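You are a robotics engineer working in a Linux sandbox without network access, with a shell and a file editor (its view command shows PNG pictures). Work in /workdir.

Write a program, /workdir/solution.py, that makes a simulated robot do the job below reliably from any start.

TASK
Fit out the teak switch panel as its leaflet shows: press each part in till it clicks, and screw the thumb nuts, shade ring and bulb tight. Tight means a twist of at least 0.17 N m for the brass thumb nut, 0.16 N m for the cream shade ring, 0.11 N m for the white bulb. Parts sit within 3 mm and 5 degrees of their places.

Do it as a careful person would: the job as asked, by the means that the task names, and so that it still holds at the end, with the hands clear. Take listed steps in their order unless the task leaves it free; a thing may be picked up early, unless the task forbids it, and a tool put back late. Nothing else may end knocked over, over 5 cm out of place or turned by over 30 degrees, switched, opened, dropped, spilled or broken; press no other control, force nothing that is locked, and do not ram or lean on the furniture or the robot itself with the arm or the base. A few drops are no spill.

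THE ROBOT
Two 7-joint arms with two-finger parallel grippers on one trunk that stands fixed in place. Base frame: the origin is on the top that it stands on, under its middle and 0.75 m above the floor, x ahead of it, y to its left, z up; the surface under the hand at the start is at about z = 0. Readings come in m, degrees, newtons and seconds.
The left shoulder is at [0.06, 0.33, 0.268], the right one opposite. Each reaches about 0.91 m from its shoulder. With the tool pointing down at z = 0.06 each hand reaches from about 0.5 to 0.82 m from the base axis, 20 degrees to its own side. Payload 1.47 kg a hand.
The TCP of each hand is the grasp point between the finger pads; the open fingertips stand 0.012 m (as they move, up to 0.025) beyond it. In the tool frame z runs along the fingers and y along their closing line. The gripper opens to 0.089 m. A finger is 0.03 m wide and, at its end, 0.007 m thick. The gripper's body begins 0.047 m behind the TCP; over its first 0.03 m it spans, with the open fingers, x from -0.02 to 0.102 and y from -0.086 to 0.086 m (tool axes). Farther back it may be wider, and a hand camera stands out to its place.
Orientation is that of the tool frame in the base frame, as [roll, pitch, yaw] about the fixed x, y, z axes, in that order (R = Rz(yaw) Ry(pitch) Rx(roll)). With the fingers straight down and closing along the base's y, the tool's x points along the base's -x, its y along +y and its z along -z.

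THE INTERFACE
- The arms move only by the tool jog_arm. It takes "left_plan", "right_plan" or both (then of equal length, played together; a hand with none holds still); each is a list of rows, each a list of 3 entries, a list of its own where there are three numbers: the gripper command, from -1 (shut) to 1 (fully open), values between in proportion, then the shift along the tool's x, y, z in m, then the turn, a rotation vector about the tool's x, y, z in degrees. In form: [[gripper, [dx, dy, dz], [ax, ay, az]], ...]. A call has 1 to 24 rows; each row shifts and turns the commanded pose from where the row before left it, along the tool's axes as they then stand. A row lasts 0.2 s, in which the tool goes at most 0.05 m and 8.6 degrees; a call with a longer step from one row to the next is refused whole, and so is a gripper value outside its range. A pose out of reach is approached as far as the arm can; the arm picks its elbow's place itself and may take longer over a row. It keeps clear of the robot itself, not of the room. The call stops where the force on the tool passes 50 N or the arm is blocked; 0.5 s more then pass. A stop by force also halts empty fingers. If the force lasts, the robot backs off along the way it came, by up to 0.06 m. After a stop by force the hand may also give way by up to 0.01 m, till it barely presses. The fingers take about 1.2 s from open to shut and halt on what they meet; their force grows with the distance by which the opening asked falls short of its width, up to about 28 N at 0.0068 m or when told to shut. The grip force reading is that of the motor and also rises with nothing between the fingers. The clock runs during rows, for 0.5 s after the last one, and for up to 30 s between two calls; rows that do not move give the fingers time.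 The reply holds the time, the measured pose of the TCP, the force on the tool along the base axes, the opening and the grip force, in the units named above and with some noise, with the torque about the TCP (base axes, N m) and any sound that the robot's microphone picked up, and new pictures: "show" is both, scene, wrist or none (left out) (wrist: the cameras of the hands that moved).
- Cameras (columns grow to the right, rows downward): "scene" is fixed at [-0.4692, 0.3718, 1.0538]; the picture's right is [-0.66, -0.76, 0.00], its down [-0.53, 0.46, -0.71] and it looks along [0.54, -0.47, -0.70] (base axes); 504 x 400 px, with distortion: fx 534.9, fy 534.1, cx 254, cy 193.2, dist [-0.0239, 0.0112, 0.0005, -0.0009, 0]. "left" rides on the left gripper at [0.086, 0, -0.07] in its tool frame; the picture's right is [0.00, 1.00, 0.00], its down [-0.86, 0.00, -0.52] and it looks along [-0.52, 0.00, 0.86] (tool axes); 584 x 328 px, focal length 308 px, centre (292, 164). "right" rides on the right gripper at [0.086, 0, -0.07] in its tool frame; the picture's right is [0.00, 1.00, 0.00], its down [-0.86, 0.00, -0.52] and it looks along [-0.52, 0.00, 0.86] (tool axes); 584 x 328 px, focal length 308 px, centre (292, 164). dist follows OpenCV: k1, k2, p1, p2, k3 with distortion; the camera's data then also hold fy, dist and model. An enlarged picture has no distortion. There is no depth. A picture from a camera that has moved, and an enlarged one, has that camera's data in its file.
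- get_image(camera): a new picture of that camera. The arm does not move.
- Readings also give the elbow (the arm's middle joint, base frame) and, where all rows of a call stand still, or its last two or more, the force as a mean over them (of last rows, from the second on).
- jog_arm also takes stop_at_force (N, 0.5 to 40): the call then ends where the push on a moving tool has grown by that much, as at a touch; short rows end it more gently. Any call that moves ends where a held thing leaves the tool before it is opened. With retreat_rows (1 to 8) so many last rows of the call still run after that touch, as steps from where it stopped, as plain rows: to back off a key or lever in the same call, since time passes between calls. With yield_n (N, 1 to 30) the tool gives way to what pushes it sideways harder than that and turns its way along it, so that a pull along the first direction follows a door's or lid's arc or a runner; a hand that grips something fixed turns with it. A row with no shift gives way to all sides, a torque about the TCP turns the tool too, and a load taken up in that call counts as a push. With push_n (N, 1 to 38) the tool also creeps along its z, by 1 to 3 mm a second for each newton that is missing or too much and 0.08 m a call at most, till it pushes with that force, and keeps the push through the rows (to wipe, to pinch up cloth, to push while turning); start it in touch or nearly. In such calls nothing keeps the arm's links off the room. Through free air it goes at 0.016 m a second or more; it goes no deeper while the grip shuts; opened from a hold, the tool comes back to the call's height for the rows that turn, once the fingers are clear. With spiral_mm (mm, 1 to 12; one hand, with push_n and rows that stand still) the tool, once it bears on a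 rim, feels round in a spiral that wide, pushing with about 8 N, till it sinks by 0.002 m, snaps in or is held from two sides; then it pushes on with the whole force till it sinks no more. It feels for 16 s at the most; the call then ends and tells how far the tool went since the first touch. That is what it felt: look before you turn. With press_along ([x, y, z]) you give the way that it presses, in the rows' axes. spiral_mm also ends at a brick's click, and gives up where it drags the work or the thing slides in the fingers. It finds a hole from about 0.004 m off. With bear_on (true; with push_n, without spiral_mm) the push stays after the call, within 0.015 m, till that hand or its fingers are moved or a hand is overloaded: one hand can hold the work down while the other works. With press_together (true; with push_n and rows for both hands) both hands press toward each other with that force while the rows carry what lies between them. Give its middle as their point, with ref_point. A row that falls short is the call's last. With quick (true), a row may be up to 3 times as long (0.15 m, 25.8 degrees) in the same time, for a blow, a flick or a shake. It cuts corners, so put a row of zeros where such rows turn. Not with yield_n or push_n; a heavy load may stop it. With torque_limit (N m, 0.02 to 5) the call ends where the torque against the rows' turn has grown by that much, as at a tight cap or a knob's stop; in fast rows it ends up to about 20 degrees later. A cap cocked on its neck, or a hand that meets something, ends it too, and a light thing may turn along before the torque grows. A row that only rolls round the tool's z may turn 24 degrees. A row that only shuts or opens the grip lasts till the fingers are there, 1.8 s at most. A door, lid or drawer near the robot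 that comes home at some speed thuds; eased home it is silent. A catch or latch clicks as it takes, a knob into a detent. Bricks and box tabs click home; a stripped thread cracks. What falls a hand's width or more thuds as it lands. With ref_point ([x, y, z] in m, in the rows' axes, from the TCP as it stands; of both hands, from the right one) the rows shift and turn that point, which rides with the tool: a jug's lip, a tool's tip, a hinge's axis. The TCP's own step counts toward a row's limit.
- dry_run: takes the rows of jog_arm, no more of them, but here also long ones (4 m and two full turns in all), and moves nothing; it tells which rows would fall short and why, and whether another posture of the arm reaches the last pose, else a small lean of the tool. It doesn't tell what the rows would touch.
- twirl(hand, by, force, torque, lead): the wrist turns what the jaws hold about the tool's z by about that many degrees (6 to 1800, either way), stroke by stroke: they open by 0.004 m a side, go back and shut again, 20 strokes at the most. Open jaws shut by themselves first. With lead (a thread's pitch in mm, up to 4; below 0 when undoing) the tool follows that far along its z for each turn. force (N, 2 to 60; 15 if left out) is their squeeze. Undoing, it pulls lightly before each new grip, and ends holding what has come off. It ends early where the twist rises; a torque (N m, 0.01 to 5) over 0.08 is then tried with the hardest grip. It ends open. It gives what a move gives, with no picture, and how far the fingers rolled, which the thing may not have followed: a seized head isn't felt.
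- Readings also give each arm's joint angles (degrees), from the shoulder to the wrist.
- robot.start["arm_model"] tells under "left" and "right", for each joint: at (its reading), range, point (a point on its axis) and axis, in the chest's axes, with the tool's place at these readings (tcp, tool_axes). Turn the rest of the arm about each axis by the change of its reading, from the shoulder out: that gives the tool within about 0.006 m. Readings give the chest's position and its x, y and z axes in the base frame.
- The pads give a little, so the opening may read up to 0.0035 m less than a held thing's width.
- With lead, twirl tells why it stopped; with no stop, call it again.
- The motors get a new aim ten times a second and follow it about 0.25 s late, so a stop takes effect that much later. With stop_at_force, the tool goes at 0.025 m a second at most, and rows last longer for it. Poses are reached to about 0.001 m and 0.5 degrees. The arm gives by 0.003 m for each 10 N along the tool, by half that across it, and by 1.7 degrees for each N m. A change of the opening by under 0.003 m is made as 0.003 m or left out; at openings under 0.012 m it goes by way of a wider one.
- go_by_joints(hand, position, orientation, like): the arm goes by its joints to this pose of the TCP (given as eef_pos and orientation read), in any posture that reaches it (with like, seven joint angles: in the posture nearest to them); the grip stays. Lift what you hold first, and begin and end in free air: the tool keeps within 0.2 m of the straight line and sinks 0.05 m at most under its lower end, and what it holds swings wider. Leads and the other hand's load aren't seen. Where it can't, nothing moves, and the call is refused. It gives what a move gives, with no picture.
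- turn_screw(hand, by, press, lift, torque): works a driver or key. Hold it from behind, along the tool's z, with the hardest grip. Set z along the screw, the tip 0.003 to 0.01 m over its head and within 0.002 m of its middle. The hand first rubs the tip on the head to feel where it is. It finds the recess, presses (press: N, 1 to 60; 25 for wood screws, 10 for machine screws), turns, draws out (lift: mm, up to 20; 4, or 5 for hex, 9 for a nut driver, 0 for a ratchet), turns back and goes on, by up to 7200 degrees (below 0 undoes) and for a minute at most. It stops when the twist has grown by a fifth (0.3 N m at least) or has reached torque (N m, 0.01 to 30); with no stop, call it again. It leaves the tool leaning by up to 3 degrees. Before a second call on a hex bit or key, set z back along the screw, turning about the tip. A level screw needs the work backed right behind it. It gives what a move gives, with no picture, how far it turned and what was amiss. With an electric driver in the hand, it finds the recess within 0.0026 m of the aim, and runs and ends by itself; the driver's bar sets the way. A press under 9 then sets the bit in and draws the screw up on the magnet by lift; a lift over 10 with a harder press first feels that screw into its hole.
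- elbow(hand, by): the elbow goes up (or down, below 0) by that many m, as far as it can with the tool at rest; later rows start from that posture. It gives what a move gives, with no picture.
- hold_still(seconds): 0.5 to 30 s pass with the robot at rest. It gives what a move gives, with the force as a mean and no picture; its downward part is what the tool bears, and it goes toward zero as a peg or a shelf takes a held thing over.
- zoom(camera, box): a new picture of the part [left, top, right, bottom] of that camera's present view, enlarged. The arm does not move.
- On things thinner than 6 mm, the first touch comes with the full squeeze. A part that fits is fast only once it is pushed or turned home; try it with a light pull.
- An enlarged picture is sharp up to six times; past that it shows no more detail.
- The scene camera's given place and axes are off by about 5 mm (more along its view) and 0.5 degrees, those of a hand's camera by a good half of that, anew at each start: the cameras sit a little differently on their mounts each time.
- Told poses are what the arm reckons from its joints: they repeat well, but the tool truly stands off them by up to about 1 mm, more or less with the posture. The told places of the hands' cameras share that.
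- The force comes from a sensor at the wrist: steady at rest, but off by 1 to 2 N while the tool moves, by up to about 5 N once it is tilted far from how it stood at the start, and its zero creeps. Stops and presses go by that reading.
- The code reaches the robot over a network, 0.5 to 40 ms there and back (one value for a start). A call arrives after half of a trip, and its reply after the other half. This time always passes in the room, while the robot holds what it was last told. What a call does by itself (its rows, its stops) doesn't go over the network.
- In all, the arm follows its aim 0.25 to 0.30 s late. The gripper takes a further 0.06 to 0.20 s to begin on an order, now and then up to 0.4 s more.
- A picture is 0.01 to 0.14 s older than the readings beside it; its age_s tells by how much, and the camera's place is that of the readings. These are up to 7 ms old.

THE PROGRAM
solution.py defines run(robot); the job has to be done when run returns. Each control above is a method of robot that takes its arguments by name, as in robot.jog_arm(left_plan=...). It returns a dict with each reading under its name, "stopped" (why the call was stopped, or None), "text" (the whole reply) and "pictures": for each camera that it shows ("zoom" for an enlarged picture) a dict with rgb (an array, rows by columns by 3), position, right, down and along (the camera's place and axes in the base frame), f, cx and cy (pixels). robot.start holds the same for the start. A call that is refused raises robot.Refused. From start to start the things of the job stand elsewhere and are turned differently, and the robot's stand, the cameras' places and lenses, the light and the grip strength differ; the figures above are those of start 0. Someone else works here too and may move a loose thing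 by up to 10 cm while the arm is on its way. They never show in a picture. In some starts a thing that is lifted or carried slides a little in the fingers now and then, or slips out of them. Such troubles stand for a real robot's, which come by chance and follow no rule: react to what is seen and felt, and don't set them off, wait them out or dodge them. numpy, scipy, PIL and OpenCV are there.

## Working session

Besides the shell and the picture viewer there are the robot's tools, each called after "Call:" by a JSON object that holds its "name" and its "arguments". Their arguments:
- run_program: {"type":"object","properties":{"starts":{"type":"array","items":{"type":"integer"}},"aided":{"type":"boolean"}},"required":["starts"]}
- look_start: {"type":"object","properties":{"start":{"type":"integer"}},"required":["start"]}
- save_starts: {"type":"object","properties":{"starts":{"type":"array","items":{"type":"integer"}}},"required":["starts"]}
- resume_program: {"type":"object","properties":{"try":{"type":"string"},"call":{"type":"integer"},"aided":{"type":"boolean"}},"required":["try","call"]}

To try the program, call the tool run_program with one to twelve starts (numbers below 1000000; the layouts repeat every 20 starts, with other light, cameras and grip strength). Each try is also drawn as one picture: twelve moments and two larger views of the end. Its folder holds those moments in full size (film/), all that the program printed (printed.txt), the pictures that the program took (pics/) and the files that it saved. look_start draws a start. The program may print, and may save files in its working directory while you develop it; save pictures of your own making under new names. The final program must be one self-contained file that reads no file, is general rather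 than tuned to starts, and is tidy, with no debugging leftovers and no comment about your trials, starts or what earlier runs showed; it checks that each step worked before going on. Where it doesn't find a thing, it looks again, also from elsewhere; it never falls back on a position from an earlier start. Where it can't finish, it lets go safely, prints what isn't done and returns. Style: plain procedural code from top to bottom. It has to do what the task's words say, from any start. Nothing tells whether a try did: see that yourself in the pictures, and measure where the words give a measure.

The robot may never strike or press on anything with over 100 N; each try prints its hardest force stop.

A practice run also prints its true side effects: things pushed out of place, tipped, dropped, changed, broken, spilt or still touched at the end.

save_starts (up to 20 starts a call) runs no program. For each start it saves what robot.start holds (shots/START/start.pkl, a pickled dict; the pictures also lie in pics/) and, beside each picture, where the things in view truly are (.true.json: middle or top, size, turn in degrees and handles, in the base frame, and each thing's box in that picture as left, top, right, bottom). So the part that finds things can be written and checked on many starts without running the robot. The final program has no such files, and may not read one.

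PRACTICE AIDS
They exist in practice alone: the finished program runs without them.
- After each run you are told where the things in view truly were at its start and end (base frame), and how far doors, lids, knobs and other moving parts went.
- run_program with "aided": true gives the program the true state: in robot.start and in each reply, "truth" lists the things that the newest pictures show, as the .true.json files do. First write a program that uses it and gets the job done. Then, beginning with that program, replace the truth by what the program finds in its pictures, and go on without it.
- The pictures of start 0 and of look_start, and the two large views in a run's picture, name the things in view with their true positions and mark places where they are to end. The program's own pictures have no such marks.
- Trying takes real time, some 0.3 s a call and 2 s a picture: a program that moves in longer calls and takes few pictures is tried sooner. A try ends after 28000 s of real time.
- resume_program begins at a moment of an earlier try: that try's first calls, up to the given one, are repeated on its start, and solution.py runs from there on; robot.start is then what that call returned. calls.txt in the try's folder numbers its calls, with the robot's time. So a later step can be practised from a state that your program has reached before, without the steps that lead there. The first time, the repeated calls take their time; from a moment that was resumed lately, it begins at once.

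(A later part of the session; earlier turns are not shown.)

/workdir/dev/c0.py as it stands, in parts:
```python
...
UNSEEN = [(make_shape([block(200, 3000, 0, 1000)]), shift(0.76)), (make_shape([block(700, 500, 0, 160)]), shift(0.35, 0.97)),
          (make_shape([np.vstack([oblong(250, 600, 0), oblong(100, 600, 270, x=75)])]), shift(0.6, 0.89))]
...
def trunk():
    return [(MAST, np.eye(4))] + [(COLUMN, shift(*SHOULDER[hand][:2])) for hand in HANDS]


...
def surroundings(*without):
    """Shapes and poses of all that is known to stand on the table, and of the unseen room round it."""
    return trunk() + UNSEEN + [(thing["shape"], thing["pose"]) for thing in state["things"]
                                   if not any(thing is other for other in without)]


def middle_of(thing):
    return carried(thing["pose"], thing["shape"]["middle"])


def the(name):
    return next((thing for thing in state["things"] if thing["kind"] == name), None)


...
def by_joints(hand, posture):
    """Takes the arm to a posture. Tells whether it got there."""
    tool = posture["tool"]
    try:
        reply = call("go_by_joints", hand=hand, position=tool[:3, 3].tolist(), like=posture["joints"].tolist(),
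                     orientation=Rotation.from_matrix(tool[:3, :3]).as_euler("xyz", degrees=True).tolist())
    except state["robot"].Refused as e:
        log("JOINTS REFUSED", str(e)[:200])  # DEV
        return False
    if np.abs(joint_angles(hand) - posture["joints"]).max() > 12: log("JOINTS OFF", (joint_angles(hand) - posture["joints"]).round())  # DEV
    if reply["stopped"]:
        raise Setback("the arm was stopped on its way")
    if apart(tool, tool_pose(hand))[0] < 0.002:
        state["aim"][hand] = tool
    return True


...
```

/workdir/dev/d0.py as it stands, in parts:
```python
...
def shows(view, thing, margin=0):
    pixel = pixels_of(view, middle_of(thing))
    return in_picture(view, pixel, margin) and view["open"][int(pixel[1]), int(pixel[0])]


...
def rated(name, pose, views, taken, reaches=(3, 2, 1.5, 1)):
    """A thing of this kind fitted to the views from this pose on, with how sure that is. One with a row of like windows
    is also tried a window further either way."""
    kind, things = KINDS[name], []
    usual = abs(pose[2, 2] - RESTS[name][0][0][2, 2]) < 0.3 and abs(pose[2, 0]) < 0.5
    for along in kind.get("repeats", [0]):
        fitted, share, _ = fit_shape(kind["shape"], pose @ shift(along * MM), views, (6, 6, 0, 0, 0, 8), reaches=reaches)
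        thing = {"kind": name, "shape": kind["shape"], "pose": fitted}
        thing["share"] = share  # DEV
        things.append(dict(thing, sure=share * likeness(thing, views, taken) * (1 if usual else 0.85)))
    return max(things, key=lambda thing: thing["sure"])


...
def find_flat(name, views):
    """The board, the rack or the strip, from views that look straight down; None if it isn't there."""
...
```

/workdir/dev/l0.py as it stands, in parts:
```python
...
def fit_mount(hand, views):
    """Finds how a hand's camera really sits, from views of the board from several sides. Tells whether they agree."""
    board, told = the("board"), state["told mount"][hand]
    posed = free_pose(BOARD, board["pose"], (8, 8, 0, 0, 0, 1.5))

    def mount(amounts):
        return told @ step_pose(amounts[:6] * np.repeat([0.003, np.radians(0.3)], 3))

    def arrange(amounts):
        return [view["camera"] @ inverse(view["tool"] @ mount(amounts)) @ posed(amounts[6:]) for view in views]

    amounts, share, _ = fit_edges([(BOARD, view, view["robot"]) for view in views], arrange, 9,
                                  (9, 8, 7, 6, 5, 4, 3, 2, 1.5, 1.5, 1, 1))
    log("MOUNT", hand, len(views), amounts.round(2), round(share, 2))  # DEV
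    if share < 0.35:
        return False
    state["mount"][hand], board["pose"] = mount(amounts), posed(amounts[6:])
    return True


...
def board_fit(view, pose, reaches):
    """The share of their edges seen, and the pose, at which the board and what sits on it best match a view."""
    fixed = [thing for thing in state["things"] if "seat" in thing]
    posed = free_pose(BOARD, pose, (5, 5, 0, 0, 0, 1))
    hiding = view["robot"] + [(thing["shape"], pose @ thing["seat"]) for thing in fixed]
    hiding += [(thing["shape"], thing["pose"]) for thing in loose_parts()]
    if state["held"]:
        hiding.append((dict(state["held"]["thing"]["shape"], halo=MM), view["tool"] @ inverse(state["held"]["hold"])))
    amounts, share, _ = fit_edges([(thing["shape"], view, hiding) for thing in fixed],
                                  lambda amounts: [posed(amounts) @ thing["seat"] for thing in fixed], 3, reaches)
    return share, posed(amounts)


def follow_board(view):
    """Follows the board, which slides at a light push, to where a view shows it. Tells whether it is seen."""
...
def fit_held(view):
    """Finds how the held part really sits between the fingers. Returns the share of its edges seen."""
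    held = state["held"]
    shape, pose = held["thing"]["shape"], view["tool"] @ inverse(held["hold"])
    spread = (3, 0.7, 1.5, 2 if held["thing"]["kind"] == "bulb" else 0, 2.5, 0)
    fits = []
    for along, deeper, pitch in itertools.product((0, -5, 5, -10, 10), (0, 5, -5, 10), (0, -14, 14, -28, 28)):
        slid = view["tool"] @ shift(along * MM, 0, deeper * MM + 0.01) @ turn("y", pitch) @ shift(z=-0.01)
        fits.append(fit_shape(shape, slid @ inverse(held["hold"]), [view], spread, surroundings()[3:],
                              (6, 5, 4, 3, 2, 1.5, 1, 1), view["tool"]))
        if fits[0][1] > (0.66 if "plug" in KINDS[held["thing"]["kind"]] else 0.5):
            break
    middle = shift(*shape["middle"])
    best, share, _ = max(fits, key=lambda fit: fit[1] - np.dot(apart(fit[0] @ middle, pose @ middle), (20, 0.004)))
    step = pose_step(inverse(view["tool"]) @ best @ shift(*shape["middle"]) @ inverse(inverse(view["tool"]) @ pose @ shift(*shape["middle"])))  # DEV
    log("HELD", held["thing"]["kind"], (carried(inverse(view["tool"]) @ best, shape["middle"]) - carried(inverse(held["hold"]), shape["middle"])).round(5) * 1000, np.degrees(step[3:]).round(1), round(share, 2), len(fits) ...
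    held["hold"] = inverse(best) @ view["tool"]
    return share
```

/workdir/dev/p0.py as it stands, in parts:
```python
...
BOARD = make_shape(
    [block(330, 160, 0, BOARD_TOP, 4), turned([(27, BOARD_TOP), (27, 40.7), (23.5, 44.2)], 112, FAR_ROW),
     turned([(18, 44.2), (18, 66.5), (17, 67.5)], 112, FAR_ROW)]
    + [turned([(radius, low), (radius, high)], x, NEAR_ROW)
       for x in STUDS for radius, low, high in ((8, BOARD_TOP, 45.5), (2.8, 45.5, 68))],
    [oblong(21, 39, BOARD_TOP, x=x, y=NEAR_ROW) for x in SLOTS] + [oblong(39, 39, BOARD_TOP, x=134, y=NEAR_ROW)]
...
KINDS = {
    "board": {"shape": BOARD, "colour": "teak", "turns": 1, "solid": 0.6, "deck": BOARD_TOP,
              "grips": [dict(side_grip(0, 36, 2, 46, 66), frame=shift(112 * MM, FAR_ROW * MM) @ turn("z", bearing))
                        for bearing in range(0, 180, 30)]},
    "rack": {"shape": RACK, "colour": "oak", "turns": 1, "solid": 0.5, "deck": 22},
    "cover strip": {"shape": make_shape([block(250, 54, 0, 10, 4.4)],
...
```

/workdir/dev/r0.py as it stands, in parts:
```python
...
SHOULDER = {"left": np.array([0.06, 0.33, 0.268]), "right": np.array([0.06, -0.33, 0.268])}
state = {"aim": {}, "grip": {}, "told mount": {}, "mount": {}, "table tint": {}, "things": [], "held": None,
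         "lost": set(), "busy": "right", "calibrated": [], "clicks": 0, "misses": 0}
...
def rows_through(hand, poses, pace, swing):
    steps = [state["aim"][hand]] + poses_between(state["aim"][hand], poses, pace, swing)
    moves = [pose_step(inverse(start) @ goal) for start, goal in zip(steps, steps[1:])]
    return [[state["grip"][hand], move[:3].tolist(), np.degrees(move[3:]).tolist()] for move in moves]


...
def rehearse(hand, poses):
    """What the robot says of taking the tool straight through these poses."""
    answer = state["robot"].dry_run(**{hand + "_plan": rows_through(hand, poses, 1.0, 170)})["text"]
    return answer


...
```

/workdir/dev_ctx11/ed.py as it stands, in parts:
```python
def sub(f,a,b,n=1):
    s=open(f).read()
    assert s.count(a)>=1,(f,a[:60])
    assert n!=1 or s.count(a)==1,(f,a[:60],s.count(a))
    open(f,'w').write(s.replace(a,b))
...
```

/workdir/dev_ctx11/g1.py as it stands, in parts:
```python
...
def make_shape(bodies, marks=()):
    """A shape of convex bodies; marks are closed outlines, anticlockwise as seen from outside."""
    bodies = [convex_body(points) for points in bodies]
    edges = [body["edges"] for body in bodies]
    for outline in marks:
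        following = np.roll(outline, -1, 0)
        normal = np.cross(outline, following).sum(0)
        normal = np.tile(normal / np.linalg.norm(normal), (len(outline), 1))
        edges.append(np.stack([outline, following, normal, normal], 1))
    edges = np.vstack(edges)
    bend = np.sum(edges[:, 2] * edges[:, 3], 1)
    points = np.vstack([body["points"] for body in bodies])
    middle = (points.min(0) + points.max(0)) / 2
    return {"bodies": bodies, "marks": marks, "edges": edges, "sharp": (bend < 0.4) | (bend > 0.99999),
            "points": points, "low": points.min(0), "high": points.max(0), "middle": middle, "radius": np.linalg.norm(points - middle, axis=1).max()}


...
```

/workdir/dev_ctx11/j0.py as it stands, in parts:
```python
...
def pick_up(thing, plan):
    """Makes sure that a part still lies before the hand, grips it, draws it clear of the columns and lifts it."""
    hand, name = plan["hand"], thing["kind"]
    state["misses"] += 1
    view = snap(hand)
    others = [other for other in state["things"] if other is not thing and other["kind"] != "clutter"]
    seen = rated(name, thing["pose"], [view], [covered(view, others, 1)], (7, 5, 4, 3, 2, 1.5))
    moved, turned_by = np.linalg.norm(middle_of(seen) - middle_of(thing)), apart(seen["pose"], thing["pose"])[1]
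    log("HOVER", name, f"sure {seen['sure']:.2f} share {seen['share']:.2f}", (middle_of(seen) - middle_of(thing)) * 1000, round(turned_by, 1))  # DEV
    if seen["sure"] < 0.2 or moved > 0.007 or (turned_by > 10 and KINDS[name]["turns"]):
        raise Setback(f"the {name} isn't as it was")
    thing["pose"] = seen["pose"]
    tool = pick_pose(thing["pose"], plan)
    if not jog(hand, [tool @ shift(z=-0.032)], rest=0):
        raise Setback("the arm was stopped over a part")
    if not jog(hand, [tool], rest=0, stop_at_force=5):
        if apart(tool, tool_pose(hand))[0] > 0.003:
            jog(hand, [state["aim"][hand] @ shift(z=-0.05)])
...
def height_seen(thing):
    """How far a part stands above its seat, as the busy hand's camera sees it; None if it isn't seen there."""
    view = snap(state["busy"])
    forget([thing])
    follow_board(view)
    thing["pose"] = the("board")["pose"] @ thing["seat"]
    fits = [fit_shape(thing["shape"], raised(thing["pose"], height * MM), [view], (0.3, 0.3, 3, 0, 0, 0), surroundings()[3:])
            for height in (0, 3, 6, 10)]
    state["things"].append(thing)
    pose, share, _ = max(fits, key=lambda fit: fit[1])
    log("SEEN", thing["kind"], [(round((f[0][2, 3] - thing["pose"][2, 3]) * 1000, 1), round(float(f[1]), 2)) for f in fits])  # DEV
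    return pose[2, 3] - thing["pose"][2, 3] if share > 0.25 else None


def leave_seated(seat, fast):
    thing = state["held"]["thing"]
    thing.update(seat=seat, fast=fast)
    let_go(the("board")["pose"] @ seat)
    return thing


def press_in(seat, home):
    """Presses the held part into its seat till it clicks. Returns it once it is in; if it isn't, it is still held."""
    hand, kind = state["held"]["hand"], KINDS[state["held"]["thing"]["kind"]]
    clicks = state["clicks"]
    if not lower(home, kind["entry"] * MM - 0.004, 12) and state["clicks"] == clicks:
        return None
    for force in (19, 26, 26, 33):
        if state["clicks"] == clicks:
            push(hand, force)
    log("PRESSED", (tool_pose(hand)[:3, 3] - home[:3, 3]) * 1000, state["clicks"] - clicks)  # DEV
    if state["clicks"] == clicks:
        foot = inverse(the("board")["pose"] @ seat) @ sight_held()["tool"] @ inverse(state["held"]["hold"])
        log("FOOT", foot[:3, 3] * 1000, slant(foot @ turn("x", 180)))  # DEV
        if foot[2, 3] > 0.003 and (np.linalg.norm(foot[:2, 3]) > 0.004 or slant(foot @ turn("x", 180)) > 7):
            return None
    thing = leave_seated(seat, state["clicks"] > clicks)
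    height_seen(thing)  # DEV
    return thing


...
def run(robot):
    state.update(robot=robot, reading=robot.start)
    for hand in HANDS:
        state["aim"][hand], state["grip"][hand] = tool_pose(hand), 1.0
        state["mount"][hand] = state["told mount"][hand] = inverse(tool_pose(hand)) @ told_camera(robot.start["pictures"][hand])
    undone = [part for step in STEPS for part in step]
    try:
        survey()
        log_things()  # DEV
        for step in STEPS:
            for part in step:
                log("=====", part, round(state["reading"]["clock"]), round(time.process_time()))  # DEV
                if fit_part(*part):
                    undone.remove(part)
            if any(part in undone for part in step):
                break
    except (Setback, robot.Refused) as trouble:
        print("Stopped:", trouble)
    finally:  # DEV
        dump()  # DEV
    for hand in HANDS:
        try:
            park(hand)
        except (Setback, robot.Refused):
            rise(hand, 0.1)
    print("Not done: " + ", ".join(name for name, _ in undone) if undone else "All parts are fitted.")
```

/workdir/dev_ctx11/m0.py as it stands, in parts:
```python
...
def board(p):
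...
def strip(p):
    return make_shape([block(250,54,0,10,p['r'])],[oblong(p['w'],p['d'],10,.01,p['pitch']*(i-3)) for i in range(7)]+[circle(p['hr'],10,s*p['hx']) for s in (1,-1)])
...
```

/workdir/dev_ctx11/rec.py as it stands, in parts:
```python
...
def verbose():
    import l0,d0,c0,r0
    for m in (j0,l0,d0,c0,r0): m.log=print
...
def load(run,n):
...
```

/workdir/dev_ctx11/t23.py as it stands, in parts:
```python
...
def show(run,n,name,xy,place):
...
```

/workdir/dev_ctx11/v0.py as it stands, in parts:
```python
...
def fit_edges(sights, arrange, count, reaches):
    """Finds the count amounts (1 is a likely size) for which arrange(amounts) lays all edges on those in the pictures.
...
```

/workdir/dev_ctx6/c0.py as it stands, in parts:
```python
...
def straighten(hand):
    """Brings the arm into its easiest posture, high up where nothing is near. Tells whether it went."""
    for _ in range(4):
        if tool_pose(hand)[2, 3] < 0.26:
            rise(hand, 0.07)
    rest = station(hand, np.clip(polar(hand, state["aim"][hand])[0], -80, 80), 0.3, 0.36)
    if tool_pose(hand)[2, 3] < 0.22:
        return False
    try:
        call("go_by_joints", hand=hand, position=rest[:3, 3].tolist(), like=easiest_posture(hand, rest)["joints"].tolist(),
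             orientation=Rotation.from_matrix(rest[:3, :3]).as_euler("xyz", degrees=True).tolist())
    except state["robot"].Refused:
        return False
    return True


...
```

```bash
cd /workdir; sed -n 956,1060p runs/044_start156/log.txt | grep -v "^  t" | cut -c1-190; cd dev; OMP_NUM_THREADS=1 python3 rec.py x 044_start156 75 76 82 83 84 85
```

```text
SHOT 75
SPOT [0.191 0.008 0.015] ('fuse carrier', 0.52)
LOOK fuse carrier [0.159 0.013 0.022] [('fuse carrier', 0.52, 0.0, [40.0, -3.0, 4.0], [('knob', 0.49)])]
REHEARSED left 5.4 True
PLAN fuse carrier left seat False c5.4 w28 o44 s45/45 a0 [0.199 0.011 0.026] [0.366 0.031 0.   ]
SHOT 76
HOVER fuse carrier sure 0.10 share 0.68 [-1.142  0.139  0.   ] 5.1
SETBACK fuse carrier the fuse carrier isn't as it was
SHOT 77
SPOT [0.234 0.069 0.015] ('fuse carrier', 0.92)
SPOT [0.209 0.015 0.015] ('fuse carrier', 0.32)
LOOK fuse carrier [0.237 0.073 0.022] [('fuse carrier', 0.92, 1.0, [1.0, -0.0, 0.0], [])]
REHEARSED left 2.0 True
PLAN fuse carrier left seat True c2.0 w16 o32 s0/0 a0 [0.238 0.073 0.022] [ 0.31  -0.121  0.015]
SHOT 78
HOVER fuse carrier sure 0.82 share 0.82 [-0.498  0.307  0.   ] 0.0
SHOT 79
HELD fuse carrier [-0.69 -0.05 -0.37] [ 0.  -0.6  0. ] 0.74 1
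BOARD [ 0.21 -0.52] 0.0 0.86 [0.87, 0.44, 0.89, 0.55, 0.39, 0.83, 0.89]
LINE [  0.5    -0.237 -23.475] 0.72
SHOT 80
HELD fuse carrier [ 0.18 -0.04 -0.23] [-0. -0. -0.] 0.84 1
BOARD [0.13 0.14] 0.13 0.83 [0.84, 0.41, 0.88, 0.52, 0.37, 0.8, 0.54]
LINE [-0.196 -0.464 -0.31 ] 0.33
LOW [-0.104 -0.036  6.61 ]
PRESSED [-0.104  0.164  0.71 ] 1
SETTLE 0.0107 1.1
SHOT 81
BOARD [-0.03 -0.05] 0.06 0.82 [0.82, 0.4, 0.83, 0.78, 0.35, 0.78, 0.82]
SEEN fuse carrier [(0.5, 0.86), (0.6, 0.86), (0.8, 0.86), (10.6, 0.39)]
===== ('fuse carrier', (-95, 38, 15)) 1299 112
SHOT 82
SPOT [0.2   0.013 0.015] ('fuse carrier', 0.46)
LOOK fuse carrier [0.199 0.012 0.026] [('fuse carrier', 0.46, 0.0, [-1.0, -1.0, 0.0], [('white module', 0.33)])]
REHEARSED left 4.7 True
PLAN fuse carrier left seat False c4.7 w28 o44 s45/45 a0 [0.197 0.011 0.026] [0.36  0.091 0.   ]
SHOT 83
HOVER fuse carrier sure 0.07 share 0.66 [0.766 0.004 0.   ] 0.2
SETBACK fuse carrier the fuse carrier isn't as it was
SHOT 84
SPOT [0.2   0.009 0.015] ('fuse carrier', 0.47)
LOOK fuse carrier [0.197 0.011 0.026] [('fuse carrier', 0.47, 0.0, [0.0, -1.0, 0.0], [('white module', 0.36)])]
REHEARSED left 4.9 True
PLAN fuse carrier left seat False c4.9 w28 o44 s40/50 a0 [0.197 0.01  0.026] [0.36  0.091 0.   ]
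SHOT 85
HOVER fuse carrier sure 0.07 share 0.66 [0.352 0.689 0.   ] 1.2
SETBACK fuse carrier the fuse carrier isn't as it was
```

View /workdir/tmp/o.png

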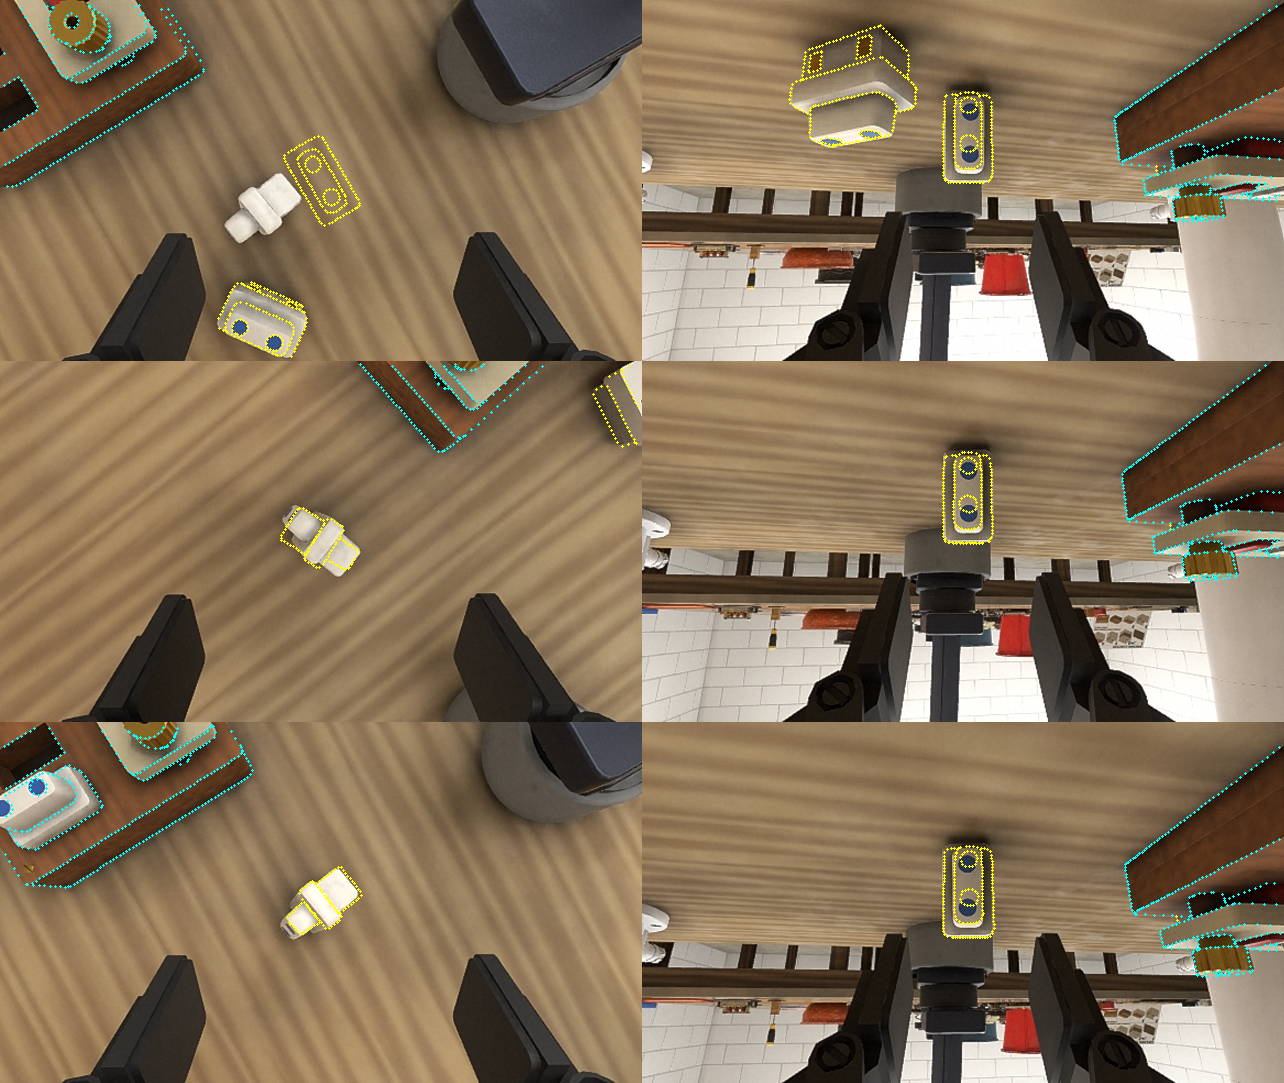

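```bash
cd /workdir; grep -H -A1 "^HOVER" runs/03[6-9]*/log.txt runs/04*/log.txt | awk '/HOVER/{l=$0; getline n; split(l,a,"sure "); s=a[2]+0; if (s<0.35 || n ~ /SETBACK/) print l, (n ~ /SETBACK/ ? "SETBACK":"ok")}' | sed 's#runs/##; s#/log.txt:HOVER##' | cut -c1-140 | sort -t' ' -k1,1 | head -70
```

```text
041_start104 charger sure 0.28 share 0.55 [-0.118 -3.571  0.   ] 1.3 ok
041_start112 charger sure 0.33 share 0.49 [1.151 1.365 0.   ] 0.0 ok
042_start103 white module sure 0.34 share 0.69 [-0.244 -0.227  0.   ] 0.2 ok
042_start105 charger sure 0.25 share 0.47 [1.493 0.655 0.   ] 0.8 ok
042_start109 brown module sure 0.34 share 0.69 [ 1.315 -0.12   0.   ] 0.6 ok
043_start120 brown module sure 0.00 share 0.07 [ 0.45 -1.54  0.  ] 0.2 SETBACK
043_start120 thumb nut sure 0.00 share 0.41 [0.06  0.976 0.   ] 1.1 SETBACK
043_start120 thumb nut sure 0.01 share 0.38 [1.111 0.234 0.   ] 1.5 SETBACK
043_start120 thumb nut sure 0.01 share 0.44 [0.227 2.141 0.   ] 0.2 SETBACK
043_start120 thumb nut sure 0.02 share 0.33 [-0.657  1.079  0.   ] 1.0 SETBACK
043_start120 thumb nut sure 0.02 share 0.44 [0.138 1.53  0.   ] 1.9 SETBACK
043_start120 thumb nut sure 0.02 share 0.48 [-0.672  1.161  0.   ] 3.7 SETBACK
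043_start120 thumb nut sure 0.03 share 0.42 [-0.468  1.573  0.   ] 1.3 SETBACK
043_start120 thumb nut sure 0.03 share 0.48 [-0.624  0.456  0.   ] 0.7 SETBACK
044_start143 cover strip sure 0.00 share 0.53 [0.45  1.254 0.   ] 0.6 SETBACK
044_start143 cover strip sure 0.00 share 0.58 [0.173 1.308 0.   ] 0.5 SETBACK
044_start143 cover strip sure 0.30 share 0.56 [0.089 1.983 0.   ] 0.2 ok
044_start143 cover strip sure 0.31 share 0.62 [0.755 1.986 0.   ] 0.1 ok
044_start143 white module sure 0.31 share 0.66 [0.155 0.069 0.   ] 0.4 ok
044_start153 charger sure 0.33 share 0.69 [-1.11   0.569  0.   ] 0.4 ok
044_start156 fuse carrier sure 0.07 share 0.66 [0.352 0.689 0.   ] 1.2 SETBACK
044_start156 fuse carrier sure 0.07 share 0.66 [0.766 0.004 0.   ] 0.2 SETBACK
044_start156 fuse carrier sure 0.10 share 0.68 [-1.142  0.139  0.   ] 5.1 SETBACK
044_start156 fuse carrier sure 0.22 share 0.64 [-0.44  -0.558  0.   ] 3.2 ok
```

```bash
cd /workdir/dev; python3 - <<'E'
from ed import *
sub('d0.py','''        thing = {"kind": name, "shape": kind["shape"], "pose": fitted}
        thing["share"] = share  # DEV
''','''        thing = {"kind": name, "shape": kind["shape"], "pose": fitted, "share": share}
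''')
sub('j0.py','''    if seen["sure"] < 0.2 or moved > 0.007 or (turned_by > 10 and KINDS[name]["turns"]):''','''    if (seen["sure"] < 0.2 and seen["share"] < 0.6) or moved > 0.007 or (turned_by > 10 and KINDS[name]["turns"]):''')
E
cat mk.sh; cat v0.py; grep -n "DEV" g1.py r0.py k1.py p0.py c0.py v0.py d0.py l0.py j0.py | grep -v "^\S* *log(\|^\S* *log_" | cut -c1-130
```

```text
#!/bin/bash
cd /workdir/dev
cat g1.py r0.py k1.py p0.py c0.py v0.py d0.py l0.py j0.py x5.py $@ | grep -v '^from [a-z][0-9] import' | grep -v DEVONLY > ../solution.py
python3 -m py_compile ../solution.py; python3 -m pyflakes ../solution.py 2>/dev/null | head
from c0 import *

# ---------------------------------------------------------------- pictures


def told_camera(picture):
    camera = shift(*picture["position"])
    axes = np.stack([picture["right"], picture["down"], picture["along"]], 1)
    camera[:3, :3] = Rotation.from_matrix(axes).as_matrix()
    return camera


def pixels_of(view, points):
    local = carried(inverse(view["camera"]), points)
    return view["centre"] + view["f"] * local[..., :2] / np.maximum(local[..., 2:], 1e-3)


def places_of(view, pixels, height):
    """Where the rays through these pixels meet the level plane at that height."""
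    rays = (np.asarray(pixels) - view["centre"]) / view["f"] @ view["camera"][:3, :2].T + view["camera"][:3, 2]
    eye = view["camera"][:3, 3]
    return eye + rays * (height - eye[2]) / np.minimum(rays[..., 2:], -0.01)


def in_picture(view, pixels, margin=3):
    return np.all((pixels > margin) & (pixels < np.array(view["tones"].shape[1::-1]) - 1 - margin), -1)


def silhouette(view, shape, pose):
    mask = np.zeros(view["tones"].shape[:2], np.uint8)
    for body in shape["bodies"]:
        points = carried(pose, body["points"])
        points = points[carried(inverse(view["camera"]), points)[:, 2] > 0.01]
        if len(points) > 2:
            corners = np.clip(pixels_of(view, points), -4000, 4000) * 8
            cv2.fillConvexPoly(mask, cv2.convexHull(corners.astype(np.int32)), 1, shift=3)
    return mask


def grown(mask, pixels):
    size = 2 * int(abs(pixels)) + 1
    return (cv2.dilate if pixels > 0 else cv2.erode)(mask.astype(np.uint8), np.ones((size, size), np.uint8)) > 0


def make_view(picture, hand, tool, gap):
    """A picture with its camera, what of the robot stands in it, and its tints: how much lighter, warmer and greener
    than the table each pixel is."""
    rgb = picture["rgb"].astype(np.float32)
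    state["mount"].setdefault(hand, inverse(tool) @ told_camera(picture))  # DEV
    view = {"tones": cv2.GaussianBlur(np.sqrt(rgb + 4) * 16, (0, 0), 0.8), "hand": hand, "tool": tool,
            "camera": tool @ state["mount"][hand], "f": picture["f"],
            "centre": np.array([picture["cx"], picture["cy"]]) - 0.5, "robot": [(finger_shape(gap), tool)] + trunk()}
    view["rgb"] = picture["rgb"]  # DEV
    view["open"] = ~grown(sum(silhouette(view, *item) for item in view["robot"]), 2)
    mixes = np.array([[1 / 3, 1 / 3, 1 / 3], [1, 0, -1], [-0.5, 1, -0.5]], np.float32)
    tints = np.log(cv2.GaussianBlur(rgb, (0, 0), 0.8) + 6) @ mixes.T
    samples = tints[::3, ::3][view["open"][::3, ::3]]
    table = state["table tint"].get(hand, np.median(samples, 0))
    for _ in range(4):
        alike = np.sum(((samples - table) / [0.5, 0.14, 0.035]) ** 2, 1) < 1
        if alike.mean() > 0.08:
            table = np.median(samples[alike], 0)
    state["table tint"].setdefault(hand, table)
    view["tints"] = tints - table.astype(np.float32)
    view["tt"] = table  # DEV
    return view


# ---------------------------------------------------------------- fitting shapes to pictures


def hidden_by(shape, pose, eye, points, grow):
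    """Which points have the shape, grown by so much, between them and the eye."""
    back = inverse(pose)
    eye, points = carried(back, eye), carried(back, points)
    rays = points - eye
    reach = np.clip(rays @ (shape["middle"] - eye) / np.sum(rays * rays, 1), 0, 1)
    near = np.linalg.norm(eye + rays * reach[:, None] - shape["middle"], axis=1) < shape["radius"] + 0.004
    hidden = np.zeros(len(points), bool)
    for body in shape["bodies"] if near.any() else []:
        normals = body["planes"][:, :3]
        outside = normals @ eye + body["planes"][:, 3] - grow
        rate = rays[near] @ normals.T
        crossing = -outside / np.where(np.abs(rate) < 1e-12, 1e-12, rate)
        enters = np.where(rate < 0, crossing, 0).max(1)
        leaves = np.where(rate >= 0, crossing, 1).min(1)
        hidden[near] |= enters < np.minimum(leaves, 1)
    return hidden


def seen_edges(shape, pose, view, others=(), spacing=4.0):
    """Points along the shape's visible edges and the edges' directions, in the shape's own frame."""
    eye = view["camera"][:3, 3]
    start, end, left, right = shape["edges"].transpose(1, 0, 2)
    sight = carried(inverse(pose), eye) - (start + end) / 2
    distance = np.linalg.norm(sight, axis=1)
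    faces_left, faces_right = np.sum(sight * left, 1) > 0, np.sum(sight * right, 1) > 0
    shown = (faces_left != faces_right) | (shape["sharp"] & faces_left)
    start, run, sight, distance = start[shown], (end - start)[shown], sight[shown], distance[shown]
    length = np.linalg.norm(np.cross(run, sight), axis=1) * view["f"] / distance ** 2
    ends = np.cumsum(length)
    at = np.arange(spacing / 2, length.sum(), spacing)
    edge = np.searchsorted(ends, at)
    points = start[edge] + run[edge] * (1 - (ends[edge] - at) / length[edge])[:, None]
    world = carried(pose, points)
    keep = in_picture(view, pixels_of(view, world))
    for other, other_pose in [(shape, pose), *others]:
        if keep.any():
            keep[keep] = ~hidden_by(other, other_pose, eye, world[keep], other.get("halo", -0.15 * MM))
    return points[keep], (run / np.linalg.norm(run, axis=1)[:, None])[edge][keep]


def edge_pixels(view, pose, points, directions):
    """Where edge points lie in the picture, and the unit vectors across the edges there."""
    pixels = pixels_of(view, carried(pose, points))
    along = pixels_of(view, carried(pose, points + directions * 1e-4)) - pixels
    along /= np.linalg.norm(along, axis=1)[:, None] + 1e-12
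    return pixels, np.stack([-along[:, 1], along[:, 0]], 1)


def nearest_edges(view, pixels, across, reach):
    """For each point, how far across the nearest clear edge lies (px) and how clear it is (0 to 1)."""
    half = int(np.ceil(2 * reach)) + 3
    steps = np.arange(-half, half + 1.0)
    along = np.stack([across[:, 1], -across[:, 0]], 1)
    lines = pixels[:, None] + across[:, None] * steps[None, :, None]
    profile = sum(cv2.remap(view["tones"], (lines + along[:, None] * side).astype(np.float32), None,
                            cv2.INTER_LINEAR, borderMode=cv2.BORDER_REPLICATE) for side in (-1.5, 0, 1.5)) / 3
    slope = np.linalg.norm(profile[:, 2:] - profile[:, :-2], axis=2) / 2
    before, here, after = slope[:, :-2], slope[:, 1:-1], slope[:, 2:]
    offsets = steps[2:-2] + np.clip((before - after) / (2 * (before - 2 * here + after) - 1e-6), -0.5, 0.5)
    clear = np.where((here > before) & (here >= after), here ** 2 / (here ** 2 + 6.0 ** 2), 0)
    best = np.argmax(clear * np.exp(-0.5 * (offsets / reach) ** 2), 1)
    rows = np.arange(len(pixels))
    return offsets[rows, best], clear[rows, best]


def fit_edges(sights, arrange, count, reaches):
    """Finds the count amounts (1 is a likely size) for which arrange(amounts) lays all edges on those in the pictures.

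    A sight is a shape, a view and what may hide it; arrange gives for each its pose as seen from the view's camera.
    Returns the amounts, the share of the edges that the pictures show, and the number of edge points.
    """
    amounts = np.zeros(count)
    for number, reach in enumerate(reaches):
        poses = arrange(amounts)
        if number % 2 == 0:
            edges = [seen_edges(shape, pose, view, others) for (shape, view, others), pose in zip(sights, poses)]
        nudged = [arrange(amounts + 1e-3 * unit) for unit in np.eye(count)]
        rows = []
        for k, ((_, view, _), (points, directions)) in enumerate(zip(sights, edges)):
            if len(points) > 3:
                pixels, across = edge_pixels(view, poses[k], points, directions)
                rates = [np.sum((pixels_of(view, carried(moved[k], points)) - pixels) * across, 1) * 1e3 for moved in nudged]
                rows.append(np.stack([*nearest_edges(view, pixels, across, reach), *rates], 1))
        if not rows:
            return amounts, 0.0, 0
        rows = np.vstack(rows)
        offsets, clear, rates = rows[:, 0], rows[:, 1], rows[:, 2:]
        change = np.zeros(count)
        for _ in range(3):
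            weights = 0.5 * clear / (1 + ((offsets - rates @ change) / (0.6 * reach)) ** 2) ** 2 / reach ** 2
            change = np.linalg.solve(rates.T @ (rates * weights[:, None]) + np.eye(count),
                                     rates.T @ (weights * offsets) - amounts)
        amounts = amounts + change
    return amounts, np.mean(clear * np.exp(-0.5 * (offsets / 1.5) ** 2)), len(rows)


def free_pose(shape, pose, spread, axes=np.eye(4)):
    """A function from amounts to poses. spread is how far the pose may be off in three shifts (mm) and three turns
    (degrees), about the shape's middle and along the axes; there is an amount for each that isn't 0."""
    steps = np.diag(np.array(spread) * np.repeat([MM, np.pi / 180], 3))[np.array(spread) > 0]
    frame = shift(*carried(pose, shape["middle"]))
    frame[:3, :3] = axes[:3, :3]
    inside = inverse(frame) @ pose
    return lambda amounts: frame @ step_pose(amounts @ steps) @ inside


def fit_shape(shape, pose, views, spread, others=(), reaches=(4, 3, 2, 1.5, 1, 1), axes=np.eye(4)):
    """Moves a shape onto the edges in some views. Returns its pose, the share of its edges shown, and their number."""
    posed = free_pose(shape, pose, spread, axes)
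    amounts, share, number = fit_edges([(shape, view, [*view["robot"], *others]) for view in views],
                                       lambda amounts: [posed(amounts)] * len(views), np.count_nonzero(spread), reaches)
    return posed(amounts), share, number
r0.py:49:    trace(control, arguments)  # DEV
r0.py:133:    answer = rehearse(hand, poses)  # DEV
r0.py:134:    if "fall short" in answer: log("   dry", len(poses), answer[:260])  # DEV
r0.py:135:    return "fall short" not in answer  # DEV
c0.py:233:    if np.abs(joint_angles(hand) - posture["joints"]).max() > 12: log("JOINTS OFF", (joint_angles(hand) - posture["joint
v0.py:49:    state["mount"].setdefault(hand, inverse(tool) @ told_camera(picture))  # DEV
v0.py:53:    view["rgb"] = picture["rgb"]  # DEV
v0.py:65:    view["tt"] = table  # DEV
l0.py:15:    keep_shot(reply, view)  # DEV
l0.py:230:    step = pose_step(inverse(view["tool"]) @ best @ shift(*shape["middle"]) @ inverse(inverse(view["tool"]) @ pose @ shi
j0.py:330:    height_seen(thing)  # DEV
j0.py:654:    finally:  # DEV
j0.py:655:        dump()  # DEV
```

```bash
cd /workdir/dev; python3 - <<'E'
from ed import *
import re
sub('r0.py','''    answer = state["robot"].dry_run(**{hand + "_plan": rows_through(hand, poses, 1.0, 170)})["text"]
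    return answer
''','''    return state["robot"].dry_run(**{hand + "_plan": rows_through(hand, poses, 1.0, 170)})["text"]
''')
sub('r0.py','''"told mount": {}, ''','')
sub('l0.py','''the("board"), state["told mount"][hand]''','''the("board"), state["mount"][hand]''')
sub('j0.py','''state["mount"][hand] = state["told mount"][hand] = inverse''','''state["mount"][hand] = inverse''')
sub('j0.py','''    thing = leave_seated(seat, state["clicks"] > clicks)
    height_seen(thing)  # DEV
    return thing
''','''    return leave_seated(seat, state["clicks"] > clicks)
''')
sub('v0.py','''    Returns the amounts, the share of the edges that the pictures show, and the number of edge points.''','''    Returns the amounts, and the share of the edges that the pictures show.''')
sub('v0.py','return amounts, 0.0, 0\n','return amounts, 0.0\n')
sub('v0.py','''** 2)), len(rows)''','''** 2))''')
sub('v0.py','''Returns its pose, the share of its edges shown, and their number."""''','''Returns its pose and the share of its edges shown."""''')
sub('v0.py','''    amounts, share, number = fit_edges([(shape, view, [*view["robot"], *others]) for view in views],
                                       lambda''','''    amounts, share = fit_edges([(shape, view, [*view["robot"], *others]) for view in views],
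                               lambda''')
sub('v0.py','return posed(amounts), share, number','return posed(amounts), share')
sub('d0.py','fitted, share, _ = fit_shape','fitted, share = fit_shape')
sub('l0.py','''    amounts, share, _ = fit_edges([(BOARD, view, view["robot"]) for view in views], arrange, 9,
                                  (9,''','''    amounts, share = fit_edges([(BOARD, view, view["robot"]) for view in views], arrange, 9,
                               (9,''')
sub('l0.py','''    amounts, share, _ = fit_edges([(thing["shape"], view, hiding) for thing in fixed],
                                  lambda''','''    amounts, share = fit_edges([(thing["shape"], view, hiding) for thing in fixed],
                               lambda''')
sub('l0.py','best, share, _ = max(fits','best, share = max(fits')
sub('j0.py','pose, share, _ = max(fits','pose, share = max(fits')
sub('g1.py','''            "points": points, "low": points.min(0), "high": points.max(0), "middle": middle, "radius": np.linalg.norm(points - middle, axis=1).max()}''','''            "points": points, "low": points.min(0), "high": points.max(0), "middle": middle,
            "radius": np.linalg.norm(points - middle, axis=1).max()}''')
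sub('c0.py','''    return trunk() + UNSEEN + [(thing["shape"], thing["pose"]) for thing in state["things"]
                                   if not''','''    return trunk() + UNSEEN + [(thing["shape"], thing["pose"]) for thing in state["things"]
                               if not''')
E
grep -n "share, _\|fit_shape(\|fit_edges(" g1.py r0.py k1.py p0.py c0.py v0.py d0.py l0.py j0.py | cut -c1-120
cat > final.py <<'E'
import re,sys
out=[]
for f in 'g1 r0 k1 p0 c0 v0 d0 l0 j0'.split():
    lines=[l for l in open(f'/workdir/dev/{f}.py').read().split('\n') if not re.match(r'from [a-z]\d import',l) and '# DEV' not in l]
    out.append('\n'.join(lines).strip('\n'))
s=open('/workdir/dev/head.txt').read()+'\n\n\n'.join(out)+'\n'
s=s.replace('.Refused as e:','.Refused:')
s=re.sub(r'\n{4,}','\n\n\n',s)
open(sys.argv[1] if len(sys.argv)>1 else '/workdir/solution.py','w').write(s)
E
cat > head.txt <<'E'
"""Fits out the teak switch panel as its leaflet shows.

The hands' cameras survey the table and are calibrated on the board. Then each part in the leaflet's order is found
again from near, gripped, lined up over its seat by sight, and pressed in till it clicks or screwed on till it is tight.
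After any setback the part is looked for afresh and tried another way.
"""
E
python3 final.py /workdir/tmp/final.py; python3 -m py_compile /workdir/tmp/final.py; python3 -m pyflakes /workdir/tmp/final.py; wc /workdir/tmp/final.py; awk 'length>128{print FILENAME": "FNR": "length}' /workdir/tmp/final.py; grep -n "log\b\|log(\|time\.\|DEV" /workdir/tmp/final.py | head; ./mk.sh; OMP_NUM_THREADS=1 python3 - <<'E'
from rec import *
verbose()
vs=[load('044_start143',n) for n in range(7)]
state['things']=[]
t=find_flat('cover strip',vs); print(middle_of(t),t['sure'])
v=load('044_start143',58); fit_held(v); follow_board(v)
E
```

```text
v0.py:138:def fit_edges(sights, arrange, count, reaches):
v0.py:179:def fit_shape(shape, pose, views, spread, others=(), reaches=(4, 3, 2, 1.5, 1, 1), axes=np.eye(4)):
v0.py:182:    amounts, share = fit_edges([(shape, view, [*view["robot"], *others]) for view in views],
d0.py:138:        fitted, share = fit_shape(kind["shape"], pose @ shift(along * MM), views, (6, 6, 0, 0, 0, 8), reaches=
l0.py:87:    amounts, share = fit_edges([(BOARD, view, view["robot"]) for view in views], arrange, 9,
l0.py:190:    amounts, share = fit_edges([(thing["shape"], view, hiding) for thing in fixed],
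l0.py:224:        fits.append(fit_shape(shape, slid @ inverse(held["hold"]), [view], spread, surroundings()[3:],
j0.py:299:    fits = [fit_shape(thing["shape"], raised(thing["pose"], height * MM), [view], (0.3, 0.3, 3, 0, 0, 0), surr
  2404  14578 117371 /workdir/tmp/final.py
/workdir/tmp/final.py: 1506: 129
/workdir/tmp/final.py: 1805: 129
/workdir/tmp/final.py: 1861: 137
1110:    tints = np.log(cv2.GaussianBlur(rgb, (0, 0), 0.8) + 6) @ mixes.T
[ 0.425 -0.4    0.005] 0.8857676744805578
HELD cover strip [ 0.02  0.02 -0.03] [-0.  0. -0.] 0.9 1
BOARD [0.1  0.01] 0.0 0.85 [0.85, 0.85, 0.85, 0.85, 0.85, 0.85, 0.85]
python3.13: No module named pyflakes
```

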